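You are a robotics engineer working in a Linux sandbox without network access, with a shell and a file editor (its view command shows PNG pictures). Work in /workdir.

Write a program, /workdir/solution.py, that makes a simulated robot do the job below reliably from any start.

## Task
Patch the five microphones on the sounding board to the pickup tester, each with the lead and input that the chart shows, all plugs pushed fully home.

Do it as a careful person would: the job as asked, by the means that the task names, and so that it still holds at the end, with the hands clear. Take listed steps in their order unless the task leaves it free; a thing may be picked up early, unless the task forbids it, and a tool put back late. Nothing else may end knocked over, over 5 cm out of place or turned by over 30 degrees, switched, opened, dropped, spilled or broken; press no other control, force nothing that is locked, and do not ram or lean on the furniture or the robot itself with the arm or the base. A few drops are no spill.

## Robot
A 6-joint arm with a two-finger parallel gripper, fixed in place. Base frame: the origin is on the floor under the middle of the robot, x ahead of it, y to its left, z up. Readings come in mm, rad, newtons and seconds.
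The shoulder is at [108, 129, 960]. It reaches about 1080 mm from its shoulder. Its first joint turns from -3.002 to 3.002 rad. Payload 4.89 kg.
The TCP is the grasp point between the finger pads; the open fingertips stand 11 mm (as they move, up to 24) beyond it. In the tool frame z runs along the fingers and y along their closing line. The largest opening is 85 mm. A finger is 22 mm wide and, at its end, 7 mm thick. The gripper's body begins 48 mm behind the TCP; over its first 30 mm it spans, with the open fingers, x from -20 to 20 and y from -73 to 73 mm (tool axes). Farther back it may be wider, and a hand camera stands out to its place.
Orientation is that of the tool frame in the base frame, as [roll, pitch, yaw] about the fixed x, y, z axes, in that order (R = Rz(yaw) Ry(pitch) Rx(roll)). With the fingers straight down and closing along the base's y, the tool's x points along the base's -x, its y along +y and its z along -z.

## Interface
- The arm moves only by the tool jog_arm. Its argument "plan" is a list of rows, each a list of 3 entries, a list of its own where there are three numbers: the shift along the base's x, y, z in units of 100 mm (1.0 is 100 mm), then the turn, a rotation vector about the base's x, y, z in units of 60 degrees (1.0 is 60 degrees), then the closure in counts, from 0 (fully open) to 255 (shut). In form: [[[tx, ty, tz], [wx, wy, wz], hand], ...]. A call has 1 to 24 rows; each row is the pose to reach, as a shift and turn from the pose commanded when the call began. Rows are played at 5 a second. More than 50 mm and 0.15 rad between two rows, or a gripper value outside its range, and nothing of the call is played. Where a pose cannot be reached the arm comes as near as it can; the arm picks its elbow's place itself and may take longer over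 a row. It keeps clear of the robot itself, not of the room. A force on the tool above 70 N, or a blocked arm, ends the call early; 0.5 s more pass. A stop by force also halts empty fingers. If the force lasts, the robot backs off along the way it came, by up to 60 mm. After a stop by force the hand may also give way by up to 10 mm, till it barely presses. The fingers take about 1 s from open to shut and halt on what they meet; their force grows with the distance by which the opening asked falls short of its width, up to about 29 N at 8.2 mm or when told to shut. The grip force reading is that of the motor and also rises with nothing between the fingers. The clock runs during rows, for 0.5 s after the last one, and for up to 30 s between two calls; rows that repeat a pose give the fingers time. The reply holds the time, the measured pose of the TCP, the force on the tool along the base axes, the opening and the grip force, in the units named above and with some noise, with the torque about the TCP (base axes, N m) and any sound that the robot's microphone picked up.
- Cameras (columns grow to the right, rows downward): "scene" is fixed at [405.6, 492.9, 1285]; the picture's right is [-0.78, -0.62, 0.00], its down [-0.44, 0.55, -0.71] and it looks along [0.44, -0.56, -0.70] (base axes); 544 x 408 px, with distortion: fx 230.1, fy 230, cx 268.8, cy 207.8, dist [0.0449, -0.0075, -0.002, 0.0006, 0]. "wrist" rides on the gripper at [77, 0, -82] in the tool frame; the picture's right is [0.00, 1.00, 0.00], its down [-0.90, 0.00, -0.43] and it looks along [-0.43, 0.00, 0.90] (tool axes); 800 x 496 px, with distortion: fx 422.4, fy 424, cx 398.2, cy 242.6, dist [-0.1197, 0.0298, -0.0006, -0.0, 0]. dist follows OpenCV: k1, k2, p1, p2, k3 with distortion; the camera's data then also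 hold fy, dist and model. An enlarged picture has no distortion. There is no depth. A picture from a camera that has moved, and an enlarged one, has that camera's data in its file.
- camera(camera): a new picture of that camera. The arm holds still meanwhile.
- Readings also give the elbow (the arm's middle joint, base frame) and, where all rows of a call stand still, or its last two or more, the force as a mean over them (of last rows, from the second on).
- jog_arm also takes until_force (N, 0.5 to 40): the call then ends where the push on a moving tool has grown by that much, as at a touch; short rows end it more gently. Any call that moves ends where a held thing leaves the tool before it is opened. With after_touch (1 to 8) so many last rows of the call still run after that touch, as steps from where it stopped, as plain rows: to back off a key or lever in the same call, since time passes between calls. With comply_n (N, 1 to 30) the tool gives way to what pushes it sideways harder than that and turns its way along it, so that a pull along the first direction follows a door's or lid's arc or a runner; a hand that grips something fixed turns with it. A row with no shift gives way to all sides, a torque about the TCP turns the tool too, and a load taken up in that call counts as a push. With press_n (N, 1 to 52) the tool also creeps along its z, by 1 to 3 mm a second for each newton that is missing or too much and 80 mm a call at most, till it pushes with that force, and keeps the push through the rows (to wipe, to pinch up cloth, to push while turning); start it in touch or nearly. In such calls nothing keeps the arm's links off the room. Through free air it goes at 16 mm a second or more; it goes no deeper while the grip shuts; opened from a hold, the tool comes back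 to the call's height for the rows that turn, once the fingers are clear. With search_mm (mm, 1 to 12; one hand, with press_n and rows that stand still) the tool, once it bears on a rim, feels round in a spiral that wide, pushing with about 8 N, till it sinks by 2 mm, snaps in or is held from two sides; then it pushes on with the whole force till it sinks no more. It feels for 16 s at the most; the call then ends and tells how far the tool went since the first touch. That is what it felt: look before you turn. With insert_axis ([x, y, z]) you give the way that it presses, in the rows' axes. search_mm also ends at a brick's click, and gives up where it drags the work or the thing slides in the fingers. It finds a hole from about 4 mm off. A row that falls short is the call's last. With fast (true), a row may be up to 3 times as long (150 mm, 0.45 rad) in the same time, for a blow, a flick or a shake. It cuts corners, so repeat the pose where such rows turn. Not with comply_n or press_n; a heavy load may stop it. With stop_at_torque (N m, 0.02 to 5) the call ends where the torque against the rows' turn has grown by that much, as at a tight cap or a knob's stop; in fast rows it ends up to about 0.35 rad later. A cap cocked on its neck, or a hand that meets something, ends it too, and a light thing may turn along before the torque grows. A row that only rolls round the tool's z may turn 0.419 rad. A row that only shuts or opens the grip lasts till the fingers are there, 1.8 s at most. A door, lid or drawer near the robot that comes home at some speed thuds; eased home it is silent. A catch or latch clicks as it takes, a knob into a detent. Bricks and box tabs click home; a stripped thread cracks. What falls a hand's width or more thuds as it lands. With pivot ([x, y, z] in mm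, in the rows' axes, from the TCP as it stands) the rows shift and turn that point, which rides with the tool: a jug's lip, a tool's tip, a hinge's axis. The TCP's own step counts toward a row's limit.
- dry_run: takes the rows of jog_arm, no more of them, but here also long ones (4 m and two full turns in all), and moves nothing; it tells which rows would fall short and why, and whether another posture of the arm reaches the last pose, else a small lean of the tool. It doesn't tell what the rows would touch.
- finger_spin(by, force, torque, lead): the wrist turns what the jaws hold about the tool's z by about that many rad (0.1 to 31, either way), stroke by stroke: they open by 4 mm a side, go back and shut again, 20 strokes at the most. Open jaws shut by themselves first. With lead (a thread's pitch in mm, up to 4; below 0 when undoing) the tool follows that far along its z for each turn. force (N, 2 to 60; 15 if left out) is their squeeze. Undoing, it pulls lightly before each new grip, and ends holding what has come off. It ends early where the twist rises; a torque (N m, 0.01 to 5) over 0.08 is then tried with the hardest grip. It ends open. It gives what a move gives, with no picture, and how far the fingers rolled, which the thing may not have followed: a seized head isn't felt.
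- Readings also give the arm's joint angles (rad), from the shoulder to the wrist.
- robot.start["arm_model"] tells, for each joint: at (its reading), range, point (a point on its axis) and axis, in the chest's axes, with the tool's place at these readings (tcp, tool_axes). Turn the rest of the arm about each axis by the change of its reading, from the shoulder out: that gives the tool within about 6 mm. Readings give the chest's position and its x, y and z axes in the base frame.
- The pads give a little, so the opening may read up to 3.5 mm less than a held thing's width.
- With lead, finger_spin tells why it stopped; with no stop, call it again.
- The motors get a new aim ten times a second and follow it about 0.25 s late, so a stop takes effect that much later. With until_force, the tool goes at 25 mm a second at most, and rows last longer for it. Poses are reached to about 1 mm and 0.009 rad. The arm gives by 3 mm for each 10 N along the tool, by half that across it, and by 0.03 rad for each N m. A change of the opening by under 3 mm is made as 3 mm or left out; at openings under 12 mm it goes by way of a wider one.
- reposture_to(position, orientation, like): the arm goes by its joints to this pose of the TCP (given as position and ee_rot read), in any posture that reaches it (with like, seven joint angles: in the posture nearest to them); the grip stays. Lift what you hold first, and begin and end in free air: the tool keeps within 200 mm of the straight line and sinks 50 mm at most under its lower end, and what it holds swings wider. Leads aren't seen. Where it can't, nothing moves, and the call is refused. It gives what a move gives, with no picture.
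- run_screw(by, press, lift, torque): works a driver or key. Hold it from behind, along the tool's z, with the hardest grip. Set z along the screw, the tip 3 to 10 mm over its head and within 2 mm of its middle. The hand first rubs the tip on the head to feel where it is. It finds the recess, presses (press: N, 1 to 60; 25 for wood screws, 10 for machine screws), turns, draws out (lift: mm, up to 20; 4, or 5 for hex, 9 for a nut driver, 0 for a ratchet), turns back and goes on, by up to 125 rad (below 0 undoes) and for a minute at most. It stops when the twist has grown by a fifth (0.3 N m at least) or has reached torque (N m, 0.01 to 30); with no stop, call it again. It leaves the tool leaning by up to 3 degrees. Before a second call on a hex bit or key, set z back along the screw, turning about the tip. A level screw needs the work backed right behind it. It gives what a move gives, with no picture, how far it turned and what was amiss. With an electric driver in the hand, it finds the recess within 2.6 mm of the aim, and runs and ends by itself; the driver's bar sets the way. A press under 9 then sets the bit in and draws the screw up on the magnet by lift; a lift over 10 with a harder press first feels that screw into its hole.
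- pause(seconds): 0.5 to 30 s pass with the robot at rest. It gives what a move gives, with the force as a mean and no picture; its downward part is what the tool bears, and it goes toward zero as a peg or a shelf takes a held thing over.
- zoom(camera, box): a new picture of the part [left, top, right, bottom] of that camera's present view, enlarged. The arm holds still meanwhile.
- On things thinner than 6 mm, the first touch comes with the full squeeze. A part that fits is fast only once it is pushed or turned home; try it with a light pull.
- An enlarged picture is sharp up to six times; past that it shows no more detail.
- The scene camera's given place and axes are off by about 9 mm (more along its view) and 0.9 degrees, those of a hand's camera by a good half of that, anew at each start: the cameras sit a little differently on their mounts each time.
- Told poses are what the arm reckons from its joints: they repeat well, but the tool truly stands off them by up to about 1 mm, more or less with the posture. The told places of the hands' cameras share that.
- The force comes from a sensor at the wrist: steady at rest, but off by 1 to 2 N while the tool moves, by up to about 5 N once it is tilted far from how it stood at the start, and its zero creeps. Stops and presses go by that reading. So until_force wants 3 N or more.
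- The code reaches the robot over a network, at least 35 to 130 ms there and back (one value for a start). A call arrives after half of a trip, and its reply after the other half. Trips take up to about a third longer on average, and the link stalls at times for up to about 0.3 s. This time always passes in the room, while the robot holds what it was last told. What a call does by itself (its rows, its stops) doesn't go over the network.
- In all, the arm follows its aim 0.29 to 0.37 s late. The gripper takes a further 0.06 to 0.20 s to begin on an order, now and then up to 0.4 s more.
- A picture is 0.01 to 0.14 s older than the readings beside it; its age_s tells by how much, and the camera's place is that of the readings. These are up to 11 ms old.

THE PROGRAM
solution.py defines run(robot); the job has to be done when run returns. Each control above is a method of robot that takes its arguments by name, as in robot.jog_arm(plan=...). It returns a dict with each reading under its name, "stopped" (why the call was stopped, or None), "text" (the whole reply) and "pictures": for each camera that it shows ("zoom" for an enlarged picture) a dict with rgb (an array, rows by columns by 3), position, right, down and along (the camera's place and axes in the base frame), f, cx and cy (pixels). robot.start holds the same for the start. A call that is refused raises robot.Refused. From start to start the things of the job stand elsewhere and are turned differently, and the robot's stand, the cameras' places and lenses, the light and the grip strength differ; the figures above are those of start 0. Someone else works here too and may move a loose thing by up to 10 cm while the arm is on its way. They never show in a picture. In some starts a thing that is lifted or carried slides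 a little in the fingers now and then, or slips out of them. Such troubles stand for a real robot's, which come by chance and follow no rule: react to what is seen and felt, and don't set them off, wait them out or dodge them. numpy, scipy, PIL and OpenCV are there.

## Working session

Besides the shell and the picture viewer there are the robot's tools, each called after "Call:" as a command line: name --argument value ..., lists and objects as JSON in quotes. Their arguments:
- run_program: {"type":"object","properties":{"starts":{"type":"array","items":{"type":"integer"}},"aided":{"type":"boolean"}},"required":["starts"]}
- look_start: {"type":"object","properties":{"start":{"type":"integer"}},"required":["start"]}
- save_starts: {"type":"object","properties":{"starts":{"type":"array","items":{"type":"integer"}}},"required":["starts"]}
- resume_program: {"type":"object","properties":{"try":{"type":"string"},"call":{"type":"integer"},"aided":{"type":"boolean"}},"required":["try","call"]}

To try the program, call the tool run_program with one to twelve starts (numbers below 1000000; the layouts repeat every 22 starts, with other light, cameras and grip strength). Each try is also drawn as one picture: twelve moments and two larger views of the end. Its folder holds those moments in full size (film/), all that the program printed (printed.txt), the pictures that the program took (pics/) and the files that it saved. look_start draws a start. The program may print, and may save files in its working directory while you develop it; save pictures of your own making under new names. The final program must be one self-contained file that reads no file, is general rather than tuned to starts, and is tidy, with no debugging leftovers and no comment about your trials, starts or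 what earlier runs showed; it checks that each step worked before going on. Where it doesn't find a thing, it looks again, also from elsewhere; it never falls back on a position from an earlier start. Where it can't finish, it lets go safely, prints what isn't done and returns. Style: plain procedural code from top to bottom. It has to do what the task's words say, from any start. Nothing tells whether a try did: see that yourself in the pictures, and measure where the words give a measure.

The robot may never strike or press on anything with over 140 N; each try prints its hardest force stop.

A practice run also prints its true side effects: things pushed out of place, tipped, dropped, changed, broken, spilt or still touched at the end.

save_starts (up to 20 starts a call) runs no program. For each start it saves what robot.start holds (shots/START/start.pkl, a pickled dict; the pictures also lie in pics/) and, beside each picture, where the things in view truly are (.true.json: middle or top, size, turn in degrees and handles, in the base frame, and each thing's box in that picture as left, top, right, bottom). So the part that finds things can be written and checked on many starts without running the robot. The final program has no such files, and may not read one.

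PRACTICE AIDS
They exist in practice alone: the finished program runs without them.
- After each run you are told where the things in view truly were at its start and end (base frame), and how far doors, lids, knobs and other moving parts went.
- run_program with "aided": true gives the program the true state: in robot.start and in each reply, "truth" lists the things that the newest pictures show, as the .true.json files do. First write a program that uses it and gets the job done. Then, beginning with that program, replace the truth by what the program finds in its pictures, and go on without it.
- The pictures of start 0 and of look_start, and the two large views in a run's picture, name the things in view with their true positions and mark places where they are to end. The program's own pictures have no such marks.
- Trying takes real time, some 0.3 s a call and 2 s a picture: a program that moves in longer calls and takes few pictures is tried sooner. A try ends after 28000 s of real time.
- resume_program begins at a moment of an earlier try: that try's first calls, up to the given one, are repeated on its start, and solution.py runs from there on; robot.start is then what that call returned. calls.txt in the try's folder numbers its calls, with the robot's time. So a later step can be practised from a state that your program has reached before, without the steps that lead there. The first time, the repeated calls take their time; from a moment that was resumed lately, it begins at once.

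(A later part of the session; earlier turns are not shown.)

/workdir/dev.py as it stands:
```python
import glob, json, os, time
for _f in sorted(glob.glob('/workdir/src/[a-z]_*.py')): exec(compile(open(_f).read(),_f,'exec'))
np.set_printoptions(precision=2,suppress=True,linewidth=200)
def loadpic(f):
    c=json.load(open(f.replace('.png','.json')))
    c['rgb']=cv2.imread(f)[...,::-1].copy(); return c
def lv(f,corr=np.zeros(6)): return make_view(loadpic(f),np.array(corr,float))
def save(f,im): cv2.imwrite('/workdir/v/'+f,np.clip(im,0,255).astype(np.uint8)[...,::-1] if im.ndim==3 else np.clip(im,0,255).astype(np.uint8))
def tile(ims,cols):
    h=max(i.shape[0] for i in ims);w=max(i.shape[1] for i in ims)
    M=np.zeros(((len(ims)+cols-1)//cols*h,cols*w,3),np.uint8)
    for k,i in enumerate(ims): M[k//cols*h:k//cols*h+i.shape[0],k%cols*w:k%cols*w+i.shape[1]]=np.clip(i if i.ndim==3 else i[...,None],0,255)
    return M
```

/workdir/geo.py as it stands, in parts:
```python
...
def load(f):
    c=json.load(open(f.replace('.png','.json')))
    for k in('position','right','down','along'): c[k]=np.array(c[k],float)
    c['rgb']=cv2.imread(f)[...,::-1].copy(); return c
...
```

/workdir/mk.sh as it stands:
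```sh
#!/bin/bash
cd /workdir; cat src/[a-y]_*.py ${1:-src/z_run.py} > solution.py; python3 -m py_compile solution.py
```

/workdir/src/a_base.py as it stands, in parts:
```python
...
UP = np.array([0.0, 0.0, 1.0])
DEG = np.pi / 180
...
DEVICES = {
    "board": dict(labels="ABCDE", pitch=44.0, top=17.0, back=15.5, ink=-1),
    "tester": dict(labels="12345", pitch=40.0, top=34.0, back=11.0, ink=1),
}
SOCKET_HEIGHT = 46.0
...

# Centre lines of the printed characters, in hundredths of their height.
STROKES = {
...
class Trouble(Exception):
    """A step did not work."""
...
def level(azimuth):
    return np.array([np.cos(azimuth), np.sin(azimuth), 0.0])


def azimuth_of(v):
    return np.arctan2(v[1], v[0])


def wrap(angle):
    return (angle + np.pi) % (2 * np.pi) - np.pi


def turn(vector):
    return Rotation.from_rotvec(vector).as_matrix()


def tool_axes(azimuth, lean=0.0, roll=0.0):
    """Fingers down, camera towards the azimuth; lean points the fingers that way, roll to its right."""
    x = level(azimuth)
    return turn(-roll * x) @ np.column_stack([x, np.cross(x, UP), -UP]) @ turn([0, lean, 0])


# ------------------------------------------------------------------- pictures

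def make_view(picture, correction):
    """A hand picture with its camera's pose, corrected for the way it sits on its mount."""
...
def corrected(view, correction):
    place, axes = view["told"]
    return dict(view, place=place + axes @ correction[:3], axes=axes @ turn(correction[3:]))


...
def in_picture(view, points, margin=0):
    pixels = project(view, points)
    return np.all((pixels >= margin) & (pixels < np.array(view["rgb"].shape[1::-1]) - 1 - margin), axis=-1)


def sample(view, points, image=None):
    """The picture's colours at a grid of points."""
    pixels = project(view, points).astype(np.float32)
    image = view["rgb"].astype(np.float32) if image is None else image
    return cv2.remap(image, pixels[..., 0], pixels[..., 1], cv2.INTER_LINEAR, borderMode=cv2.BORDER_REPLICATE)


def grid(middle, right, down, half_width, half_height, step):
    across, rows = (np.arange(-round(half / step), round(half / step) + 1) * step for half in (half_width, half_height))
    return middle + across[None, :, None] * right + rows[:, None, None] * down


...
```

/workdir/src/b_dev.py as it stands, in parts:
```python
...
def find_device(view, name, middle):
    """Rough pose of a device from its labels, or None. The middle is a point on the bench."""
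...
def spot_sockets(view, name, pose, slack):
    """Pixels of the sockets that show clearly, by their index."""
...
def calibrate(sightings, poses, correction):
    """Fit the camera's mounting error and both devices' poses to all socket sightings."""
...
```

View /workdir/v/a.png

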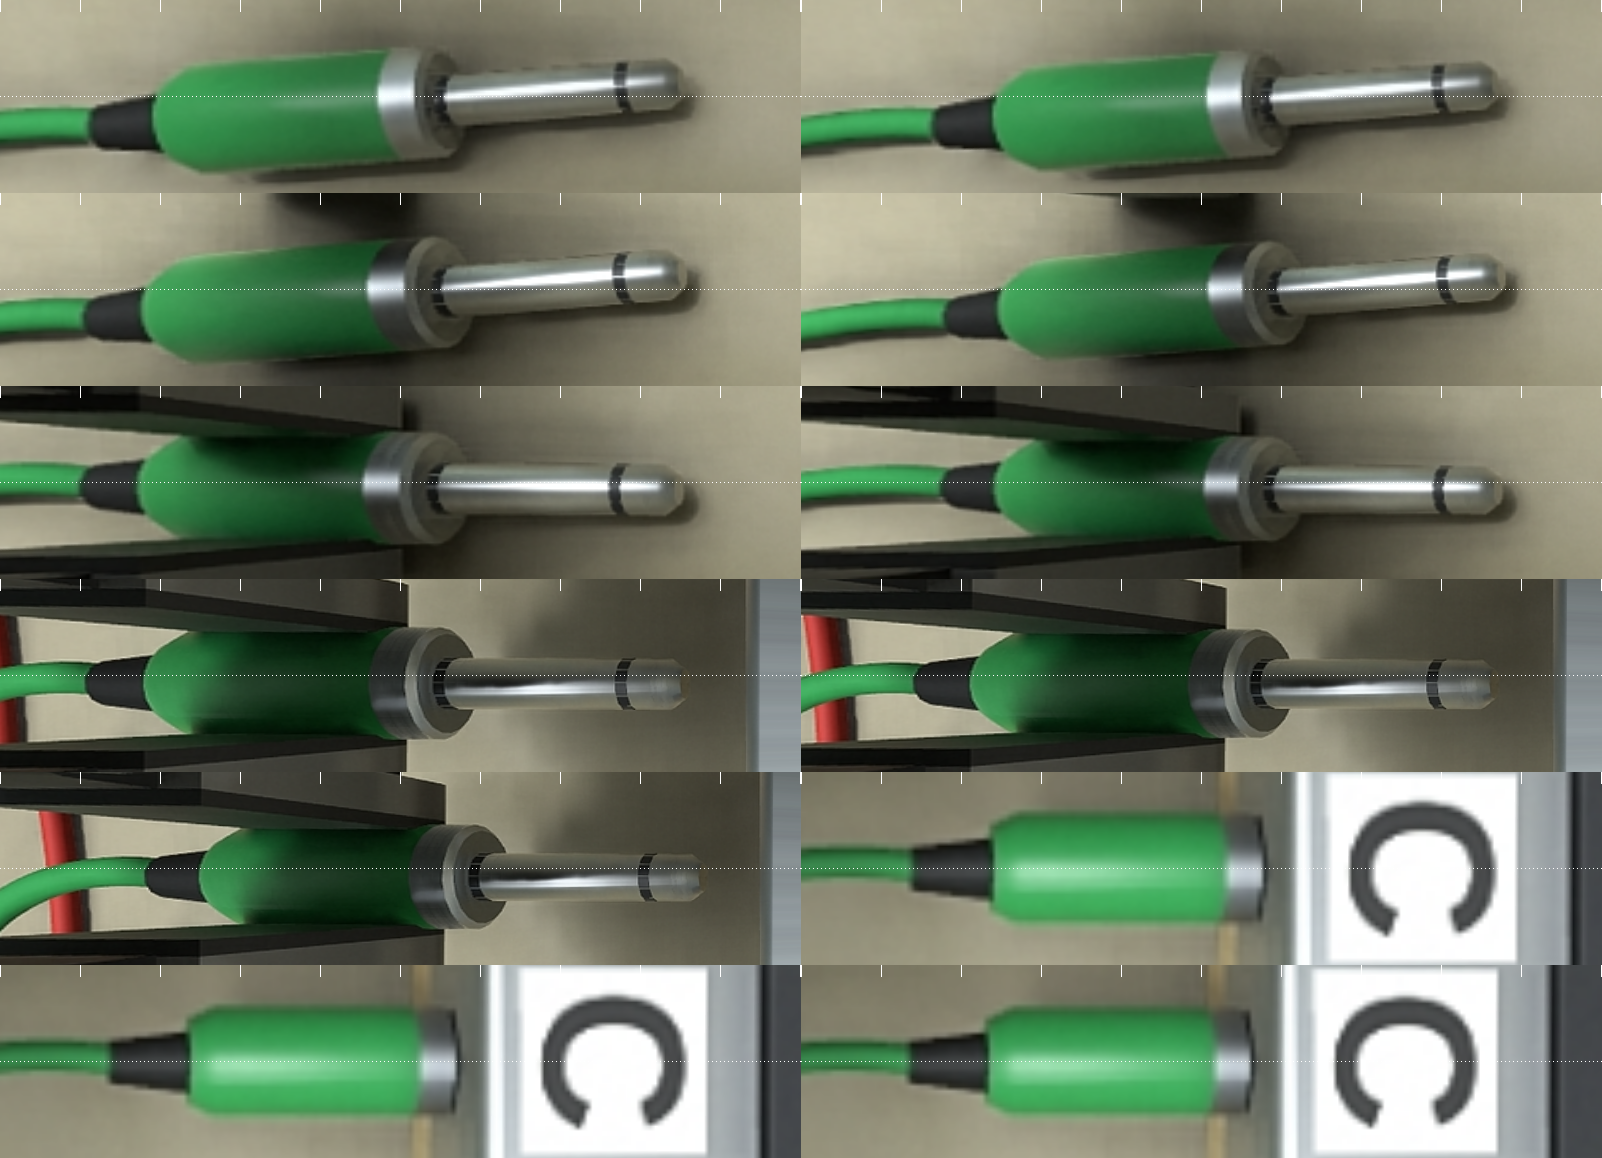

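```bash
cd /workdir; cat > src/e_plugs.py <<'EOF'
# ------------------------------------------------------------------ the plugs

def hue_fit(rgb):
    """For each lead colour, how nearly (0 to 1) the pixels have it."""
    hue, saturation, _ = np.moveaxis(cv2.cvtColor(np.float32(rgb).reshape(1, -1, 3) / 255, cv2.COLOR_RGB2HSV)[0], -1, 0)
    fits = [np.clip(1.6 - abs((hue - middle + 180) % 360 - 180) / spread, 0, 1) * np.clip((saturation - least) / 0.12, 0, 1)
            for middle, spread, least in HUES.values()]
    fits.append(np.clip((0.30 - saturation) / 0.12, 0, 1))
    return np.stack(fits, -1).reshape(*np.shape(rgb)[:-1], len(COLOURS))


def patch_mean(view, image, middles, along, front, back, side, half_width):
    """Mean colour of a strip of the level plane through each plug's axis."""
    lengthwise, crosswise = np.meshgrid(np.linspace(back, front, 5), side + half_width * np.array([-1, 0, 1]))
    points = (middles[:, None] + lengthwise.reshape(-1, 1) * along[:, None]
              + crosswise.reshape(-1, 1) * np.cross(along, UP)[:, None])
    return sample(view, points, image).mean(axis=1)


def plug_scores(view, image, middles, along):
    """How much each pose looks like a plug: an even barrel with two edges, and a black sleeve behind it."""
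    def strip(*extent):
        return patch_mean(view, image, middles, along, *extent) + 12

    def unlike(a, b):
        return np.linalg.norm(np.log(a / b), axis=1)

    front, back = strip(9, 0, 0, 3.5), strip(-2, -10, 0, 3.5)
    barrel = (front + back) / 2
    left, right = strip(10, -10, -4.5, 0.5), strip(10, -10, 4.5, 0.5)
    edges = np.minimum(np.maximum(unlike(left, strip(10, -10, -9.5, 1)), unlike(barrel, strip(10, -10, -9.5, 1))),
                       np.maximum(unlike(right, strip(10, -10, 9.5, 1)), unlike(barrel, strip(10, -10, 9.5, 1))))
    sleeve = strip(-18, -22, 0, 1).max(axis=1)
    beside = np.minimum(strip(-18, -24, -7.5, 1).max(axis=1), strip(-18, -24, 7.5, 1).max(axis=1))
    dark = np.log(np.minimum(barrel.max(axis=1), 1.2 * beside) / sleeve)
    shaft = strip(40, 24, 0, 1.5)
    metal = np.maximum(unlike(shaft, barrel), 0)
    uneven = unlike(front, back) + 0.5 * unlike(left, right)
    fit = hue_fit(barrel - 12)
    fit[:, -1] *= barrel.min(axis=1) > 0.9 * np.maximum(strip(10, -10, -9.5, 1).min(axis=1), strip(10, -10, 9.5, 1).min(axis=1))
    score = np.minimum(dark, 0.8) + np.minimum(edges, 0.8) + np.minimum(metal, 0.4) - 0.7 * uneven
    return score * fit.max(axis=1) * (dark > 0.2), fit.argmax(axis=1)


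def find_plugs(view, middle, half_width, half_height, right):
    """The plugs that lie on a patch of the bench, as dicts of colour, barrel middle and direction."""
    image = view["rgb"].astype(np.float32)
    points = grid(middle, right, np.cross(right, UP), half_width, half_height, 1.0)
    value = ndimage.gaussian_filter(sample(view, points, image).max(axis=2), 1.5) + 12
    dark = np.log(ndimage.grey_closing(value, 15) / value)
    seeds = points[(dark == ndimage.maximum_filter(dark, 7)) & (dark > 0.3) & in_picture(view, points, 3)]
    found = []
    for seed in seeds:
        along = np.array([level(a) for a in np.arange(0, 360, 6) * DEG for _ in range(9)])
        offsets = np.tile(list(itertools.product((17, 20, 23), (-1.5, 0, 1.5))), (60, 1))
        middles = seed + offsets[:, :1] * along + offsets[:, 1:] * np.cross(along, UP)
        score, colour = plug_scores(view, image, middles, along)
        best = score.argmax()
        if score[best] > 0.3:
            found.append(dict(colour=COLOURS[colour[best]], middle=middles[best], along=along[best], score=score[best]))
    found.sort(key=lambda plug: -plug["score"])
    return [plug for i, plug in enumerate(found)
            if all(np.linalg.norm(plug["middle"] - other["middle"]) > 12 for other in found[:i])]


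EOF
python3 - <<'EOF'
s=open('/workdir/src/a_base.py').read()
s=s.replace('''# Centre lines of''','''# Hue, its spread and the least saturation of the coloured leads.
HUES = dict(red=(0, 20, 0.35), yellow=(50, 16, 0.38), green=(132, 35, 0.28), blue=(220, 20, 0.40))
COLOURS = [*HUES, "white"]

# Centre lines of''')
open('/workdir/src/a_base.py','w').write(s)
EOF
cat > t3.py <<'EOF'
from dev import *
import pickle
T=[];F=[];ims=[]
t0=time.time()
for s in range(40):
    d=pickle.load(open(f'shots/{s}/start.pkl','rb')); v=make_view(d['pictures']['wrist'],np.zeros(6))
    tr=[x for x in json.load(open(f'shots/{s}/pics/000_wrist.true.json'))['things'] if 'plug' in x['name']]
    P=find_plugs(v,np.array([640,390,747.]),350,170,level(45*DEG))
    used=set()
    for x in tr:
        c=np.array(x['centre'])
        m=[(i,p) for i,p in enumerate(P) if np.linalg.norm(p['middle']+12*p['along']-c)<20 and p['colour']==x['name'].split()[0]]
        sc=m[0][1]['score'] if m else 0
        if m: used.add(m[0][0])
        T.append((sc,s,x['name'],c,v))
    for i,p in enumerate(P):
        if i not in used: F.append((p['score'],s,p['colour'],p['middle'],v,p['along']))
print(time.time()-t0,len(T),len(F))
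T.sort(key=lambda a:a[0]);F.sort(key=lambda a:-a[0])
print(np.array([t[0] for t in T])[::6]); print(np.array([t[0] for t in F])[:50])
for t in T[:40]+F[:40]:
    a=t[5] if len(t)>5 else level(45*DEG)
    im=sample(t[4],grid(t[3],a,np.cross(a,UP),50,25,0.5)).astype(np.uint8); cv2.putText(im,'%.2f %d %s'%(t[0],t[1],t[2][:3]),(2,12),0,0.45,(255,0,255),1); ims.append(im)
save('a.png',tile(ims,8))
EOF
python3 t3.py
```

```text
51.87772607803345 366 1994
[0.   0.   0.   0.   0.   0.   0.   0.   0.   0.   0.   0.   0.   0.   0.   0.   0.   0.   0.   0.   0.   0.   0.86 1.16 1.29 1.37 1.43 1.46 1.49 1.52 1.54 1.56 1.58 1.59 1.6  1.61 1.62 1.63 1.64
 1.64 1.65 1.66 1.66 1.67 1.69 1.7  1.71 1.72 1.74 1.76 1.77 1.79 1.81 1.83 1.86 1.88 1.9  1.92 1.93 1.95 1.98]
[1.96 1.93 1.93 1.86 1.86 1.86 1.85 1.84 1.83 1.83 1.82 1.8  1.8  1.8  1.79 1.79 1.79 1.78 1.78 1.77 1.77 1.77 1.76 1.76 1.76 1.76 1.75 1.74 1.74 1.74 1.74 1.73 1.73 1.73 1.73 1.73 1.73 1.73 1.72
 1.72 1.72 1.72 1.72 1.71 1.71 1.71 1.7  1.7  1.7  1.7 ]
```

View /workdir/v/a.png

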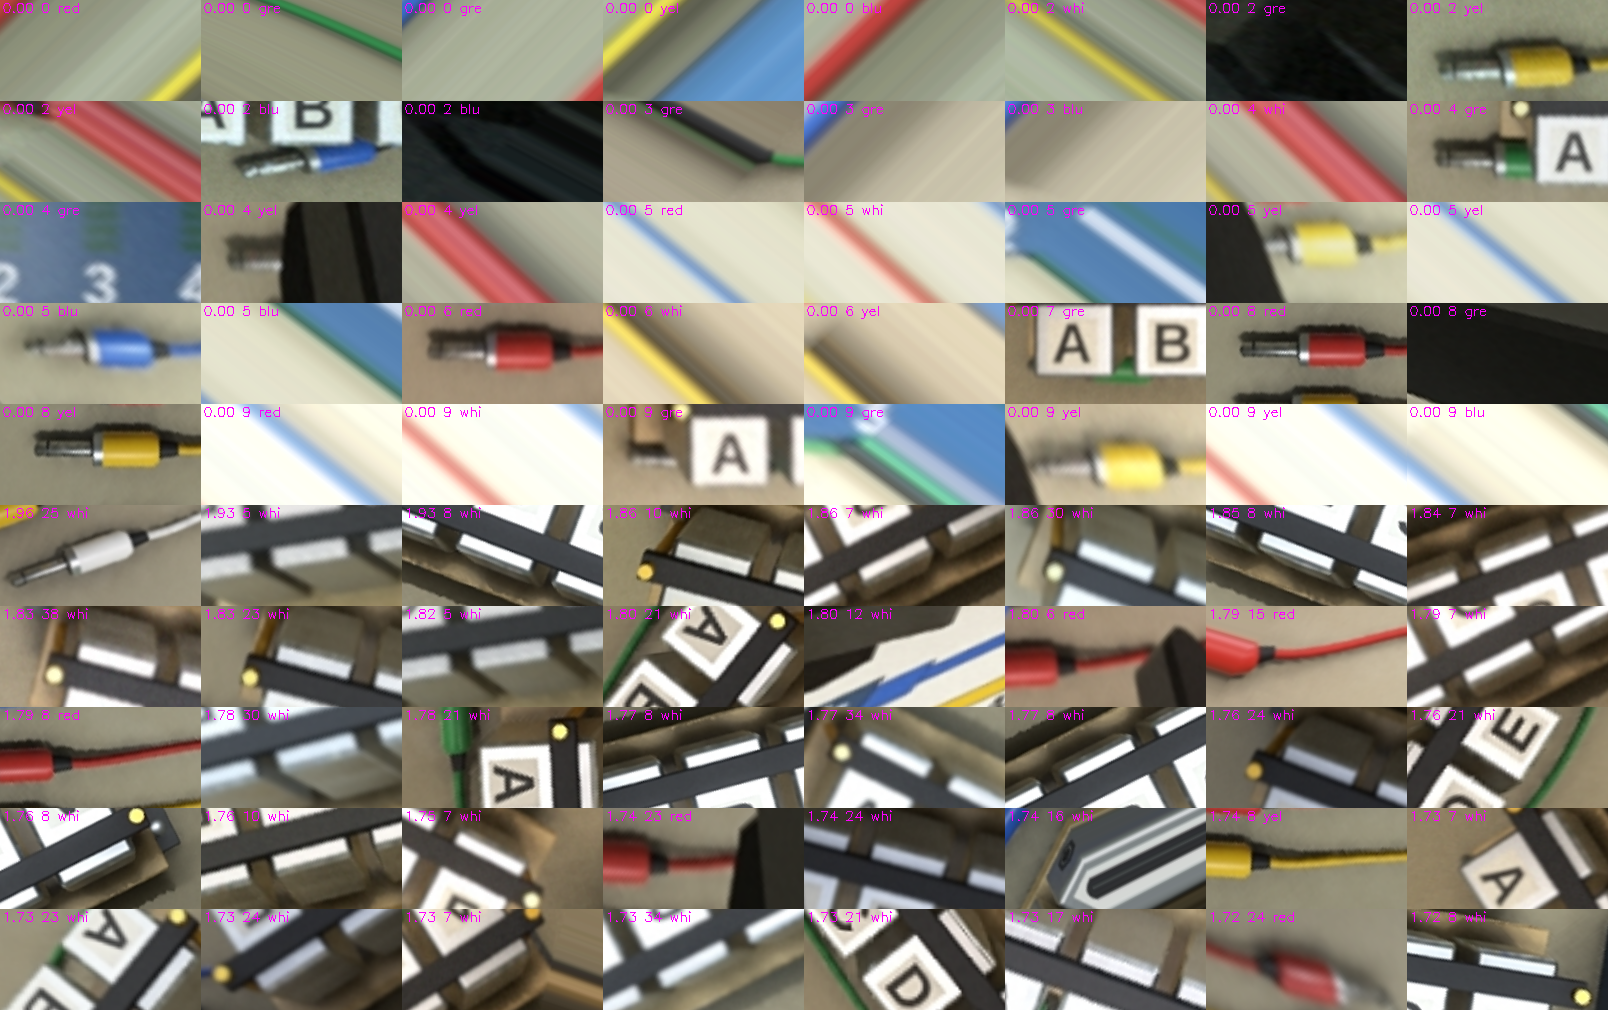

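```bash
cd /workdir; cat > t4.py <<'EOF'
from dev import *
res={}
for d in ('0','2','8'):
    fs=sorted(glob.glob('runs/008_start%s/pics/*wrist.png'%d))[1:]
    V=[lv(f) for f in fs]
    p0={n:find_device(V[0],n,np.array([590,460,740.])) for n in DEVICES}; poses=p0
    corr=np.zeros(6)
    for slack in (14,3):
        S=[]
        for i in range(1,len(V)):
            for n in DEVICES:
                f=spot_sockets(corrected(V[i],corr),n,poses[n],slack)
                if len(f)>2: S.append((i,(V[i],n,f)))
        poses,corr,rms=calibrate([s[1] for s in S],poses,corr)
    for sub in ([1,2,3,4,5],[1,3,6,9,15],[1,3,5,6,9,14,15],[2,3,4,6,9,15,16],[2,3,6,9,13,15,16],[2,3,4,6,9,12,13,15,16]):
        P,c,r=calibrate([s[1] for s in S if s[0] in sub],p0,np.zeros(6))
        print(d,sub,P['board'][:3]-poses['board'][:3],P['tester'][:3]-poses['tester'][:3],(c-corr)[:3],(c-corr)[3:]/DEG)
EOF
python3 t4.py
```

```text
0 [1, 2, 3, 4, 5] [ 0.28  0.14 -3.64] [ 0.44 -0.1  -3.61] [0.05 2.79 3.02] [0.12 0.05 0.07]
0 [1, 3, 6, 9, 15] [-0.13  0.04 -0.25] [-0.04  0.33 -0.37] [-0.43  0.16  0.43] [ 0.07  0.1  -0.  ]
0 [1, 3, 5, 6, 9, 14, 15] [-0.05 -0.   -0.05] [-0.01 -0.07 -0.01] [-0.23  0.19  0.16] [0.06 0.04 0.02]
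0 [2, 3, 4, 6, 9, 15, 16] [-0.09 -0.02 -0.17] [ 0.06  0.22 -0.11] [ 0.16 -0.17  0.28] [-0.04 -0.06  0.02]
0 [2, 3, 6, 9, 13, 15, 16] [-0.   -0.05 -0.01] [0.08 0.13 0.02] [ 0.13 -0.23  0.14] [-0.06 -0.05  0.04]
0 [2, 3, 4, 6, 9, 12, 13, 15, 16] [ 0.   -0.04 -0.07] [0.07 0.14 0.  ] [ 0.11 -0.15  0.15] [-0.04 -0.04  0.04]
2 [1, 2, 3, 4, 5] [-0.36 -0.38 -0.81] [-0.65 -0.13 -0.74] [0.09 1.29 0.74] [ 0.22 -0.17  0.03]
2 [1, 3, 6, 9, 15] [ 0.13 -0.13  0.2 ] [ 0.08 -0.27  0.07] [ 0.07 -0.08 -0.35] [-0.01 -0.05  0.19]
2 [1, 3, 5, 6, 9, 14, 15] [ 0.06 -0.09  0.07] [ 0.07 -0.17 -0.08] [ 0.23 -0.17 -0.12] [-0.03 -0.07  0.04]
2 [2, 3, 4, 6, 9, 15, 16] [ 0.01 -0.04  0.2 ] [-0.11  0.02  0.1 ] [ 0.34  0.13 -0.17] [ 0.01 -0.11  0.21]
2 [2, 3, 6, 9, 13, 15, 16] [ 0.04 -0.05  0.08] [-0.07  0.07  0.03] [ 0.15 -0.22 -0.01] [-0.08 -0.04  0.03]
2 [2, 3, 4, 6, 9, 12, 13, 15, 16] [-0.02  0.01  0.08] [-0.07  0.06  0.06] [ 0.04 -0.04 -0.09] [-0.04 -0.02  0.03]
8 [1, 2, 3, 4, 5] [ 0.12 -0.12 -1.85] [ 0.01 -0.17 -1.97] [0.12 1.14 1.22] [-0.04 -0.04 -0.  ]
8 [1, 3, 6, 9, 15] [-0.2  -0.03 -0.24] [-0.13  0.37 -0.47] [ 0.12 -0.49  0.25] [-0.1  -0.01  0.02]
8 [1, 3, 5, 6, 9, 14, 15] [ 0.03 -0.08  0.04] [ 0.08 -0.02 -0.09] [-0.13 -0.55 -0.13] [-0.14  0.04 -0.03]
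8 [2, 3, 4, 6, 9, 15, 16] [-0.22  0.03 -0.19] [-0.08  0.24 -0.34] [-0.08  0.07  0.22] [0.04 0.03 0.01]
8 [2, 3, 6, 9, 13, 15, 16] [-0.07 -0.09 -0.06] [-0.05  0.14 -0.22] [-0.14 -0.23  0.06] [-0.04  0.05  0.01]
8 [2, 3, 4, 6, 9, 12, 13, 15, 16] [-0.13  0.02 -0.14] [-0.07  0.2  -0.28] [-0.21 -0.08  0.16] [-0.01  0.07  0.  ]
```

```bash
cd /workdir; cat > src/c_arm.py <<'EOF'
# -------------------------------------------------------------------- the arm

def pose_of(reading):
    return np.array(reading["position"], float), Rotation.from_euler("xyz", reading["ee_rot"]).as_matrix()


def start_rig(robot):
    """All that the steps share: the robot, its last reading, and what has been learnt."""
    place, axes = pose_of(robot.start)
    camera, camera_axes = make_view(robot.start["pictures"]["wrist"], np.zeros(6))["told"]
    model = robot.start["arm_model"]
    arm = dict(at=np.array(model["at"]), range=np.array(model["range"]), axis=np.array(model["axis"]),
               point=np.array(model["point"]) + robot.start["chest position"], tool=(place, axes))
    return dict(robot=robot, now=robot.start, arm=arm, closure=0, correction=np.zeros(6),
                mount=(axes.T @ (camera - place), axes.T @ camera_axes))


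def forward(arm, joints):
    """The tool's pose at these joint angles, and how each joint moves it."""
    axes, shift, lines = np.eye(3), np.zeros(3), []
    for axis, point, spin in zip(arm["axis"], arm["point"], turn(arm["axis"] * (joints - arm["at"])[:, None])):
        lines.append((axes @ axis, axes @ point + shift))
        shift = shift + axes @ (point - spin @ point)
        axes = axes @ spin
    place = axes @ arm["tool"][0] + shift
    directions, points = np.array(lines).transpose(1, 0, 2)
    return place, axes @ arm["tool"][1], np.hstack([np.cross(directions, place - points) / 500, directions]).T


def joints_for(rig, place, axes):
    """Joint angles for a pose, or None unless the elbow stays bent and all joints are off their ends."""
    arm = rig["arm"]
    joints = arm["at"].copy()
    swing = azimuth_of(place) - azimuth_of(arm["tool"][0])
    joints[0] += swing
    joints[6] += wrap(swing - azimuth_of(axes[:, 1]) + azimuth_of(arm["tool"][1][:, 1]))
    for _ in range(25):
        at, at_axes, jacobian = forward(arm, joints)
        error = np.append((place - at) / 500, Rotation.from_matrix(axes @ at_axes.T).as_rotvec())
        if np.linalg.norm(error) < 1e-3:
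            joints[6] = wrap(joints[6])
            free = np.minimum(joints - arm["range"][:, 0], arm["range"][:, 1] - joints)
            return joints if np.all(free >= [0.1, 0.1, -1, 0.33, 0.1, 0.1, 0.04]) else None
        step = jacobian.T @ np.linalg.solve(jacobian @ jacobian.T + 1e-3 * np.eye(6), error)
        joints += step * min(1, 0.5 / abs(step).max())
    return None


def jog(rig, rows, **options):
    """Play rows of (shift, turn) with the present closure."""
    plan = [[(np.asarray(shift) / 100).tolist(), (np.asarray(spin) / (60 * DEG)).tolist(), int(rig["closure"])]
            for shift, spin in rows]
    rig["now"] = rig["robot"].jog_arm(plan=plan, **options)
    return rig["now"]


def move(rig, place, axes=None, speed=1.0, rest=1):
    """Go in a straight line through free air, turning the way that the wrist's range allows."""
    start, start_axes = pose_of(rig["now"])
    axes = start_axes if axes is None else axes
    shift, spin = place - start, Rotation.from_matrix(axes @ start_axes.T).as_rotvec()
    count = int(max(np.linalg.norm(shift) / 45, np.linalg.norm(spin) / 0.14) / speed) + 1
    joints, goal = np.array(rig["now"]["joint angles"]), joints_for(rig, place, axes)
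    wide = goal is not None and abs(goal[6] - joints[6]) > 2.2
    if wide or count + rest > 24:
        halfway = forward(rig["arm"], (joints + goal) / 2)[1] if wide else turn(spin / 2) @ start_axes
        move(rig, start + shift / 2, halfway, speed, 0)
        move(rig, place, axes, speed, rest)
        return
    shares = np.append(np.arange(1, count + 1) / count, np.ones(rest))
    reply = jog(rig, [(shift * share, spin * share) for share in shares])
    if reply["stopped"]:
        raise Trouble("the arm was stopped: " + reply["stopped"])


def rise_to(rig, height):
    place, _ = pose_of(rig["now"])
    if place[2] < height - 1:
        move(rig, np.append(place[:2], height), rest=0)


def snap(rig):
    return make_view(rig["robot"].camera(camera="wrist")["pictures"]["wrist"], rig["correction"])


def viewpoint(rig, target, axes, distance, dip=0.0):
    """Where the TCP has to be for the camera to see the target that far above the picture's middle."""
    place, camera = rig["mount"]
    return target - axes @ (place + distance * (np.cos(dip) * camera[:, 2] - np.sin(dip) * camera[:, 1]))


def look_at(rig, target, axes, distance, dip=0.0):
    move(rig, viewpoint(rig, target, axes, distance, dip), axes, rest=3)
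    return snap(rig)


EOF
cat >> src/b_dev.py <<'EOF'
EOF
cat > src/d_survey.py <<'EOF'
# ----------------------------------------------------------------- the survey

def bench_point(rig, right, inward, height=0.0):
    """A point by its offsets from the bench midway between the fronts of the two devices."""
    middle = (rig["poses"]["board"] + rig["poses"]["tester"]) / 2
    way = level(middle[3])
    return middle[:3] + right * np.cross(way, UP) + inward * way + (height - SOCKET_HEIGHT) * UP


def facing(rig):
    return (rig["poses"]["board"][3] + rig["poses"]["tester"][3]) / 2


def search_devices(rig):
    """Look over the reach of the arm from high up until both devices are found."""
    rise_to(rig, 1130)
    poses = {}
    for bearing, distance, azimuth in LOOKOUTS:
        target, axes = distance * level(bearing * DEG) + BENCH_HEIGHT * UP, tool_axes(azimuth * DEG, 45 * DEG)
        place = viewpoint(rig, target, axes, 500, 5 * DEG)
        if joints_for(rig, place, axes) is None:
            continue
        move(rig, np.append(place[:2], 1130), tool_axes(azimuth * DEG, 15 * DEG), rest=0)
        view = look_at(rig, target, axes, 500, 5 * DEG)
        for name in DEVICES.keys() - poses.keys():
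            pose = find_device(view, name, target)
            if pose is not None:
                poses[name] = pose
        if len(poses) == len(DEVICES):
            rig["poses"] = poses
            return
        rise_to(rig, 1130)
    raise Trouble("the sounding board and the tester were not both found")


def swing_round(rig, azimuth):
    """Turn the hand high over the free part of the bench."""
    rise_to(rig, bench_point(rig, 0, 0, 150)[2])
    move(rig, bench_point(rig, -40, -110, 220), tool_axes(azimuth), rest=0)


def survey_sockets(rig):
    """See the sockets with the hand in very different attitudes, and fit camera and devices to that."""
    views = []
    for name, azimuth, lean, roll in SURVEY:
        pose = rig["poses"][name]
        axes = tool_axes(pose[3] + azimuth * DEG, lean * DEG, roll * DEG)
        if joints_for(rig, viewpoint(rig, pose[:3], axes, 210, 5 * DEG), axes) is None:
            continue
        if axes[:, 1] @ pose_of(rig["now"])[1][:, 1] < 0:
            swing_round(rig, pose[3] + azimuth * DEG)
        views.append((look_at(rig, pose[:3], axes, 210, 5 * DEG), name))
    for slack in (15, 4, 2):
        sightings = [(view, name, spot_sockets(corrected(view, rig["correction"]), name, rig["poses"][name], slack))
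                     for view, name in views]
        sightings = [entry for entry in sightings if len(entry[2]) >= 3]
        if len(sightings) < 5:
            return False
        rig["poses"], rig["correction"], misfit = calibrate(sightings, rig["poses"], rig["correction"])
    print("sockets seen in %d pictures, misfit %.2f mm" % (len(sightings), misfit))
    return misfit < 0.45


EOF
python3 - <<'EOF'
s=open('/workdir/src/a_base.py').read()
s=s.replace('''# Hue, its''','''# The search for the devices: bearing and distance of the spot looked at, and the way of looking (degrees).
BENCH_HEIGHT = 740.0
LOOKOUTS = [(38, 740, 135), (30, 650, 120), (48, 740, 145), (15, 700, 100), (60, 650, 160), (-10, 650, 80)]
# The views of the sockets: device, and the hand's azimuth from the way in, lean and roll (degrees).
SURVEY = [("tester", -30, 60, 0), ("board", 0, 65, 0), ("board", 180, -45, 0), ("board", 180, -20, -30),
          ("board", 180, 0, 0), ("tester", 180, 0, -15), ("tester", 150, -25, 0)]

# Hue, its''')
open('/workdir/src/a_base.py','w').write(s)
EOF
cat > exp/e2.py <<'EOF'
def run(robot):
    import pickle
    rig=start_rig(robot)
    search_devices(rig)
    ok=survey_sockets(rig)
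    f=facing(rig)
    move(rig,bench_point(rig,0,-110,250),tool_axes(f+np.pi,-20*DEG),rest=0)
    look_at(rig,bench_point(rig,30,230,130),tool_axes(f+np.pi,-40*DEG),560,9*DEG)
    swing_round(rig,f)
    look_at(rig,bench_point(rig,0,-120),tool_axes(f,35*DEG),480,10*DEG)
    rig['closure']=171
    look_at(rig,bench_point(rig,-215,-150),tool_axes(f+90*DEG,15*DEG),230,3*DEG)
    swing_round(rig,f)
    look_at(rig,bench_point(rig,215,-150),tool_axes(f-85*DEG,35*DEG),230,3*DEG)
    pickle.dump({k:rig[k] for k in ('poses','correction','mount')},open('rig.pkl','wb'))
    print(ok,np.round(rig['poses']['board'],2),np.round(rig['poses']['tester']-rig['poses']['board'],2))
EOF
./mk.sh exp/e2.py
```

```text
(no output)
```

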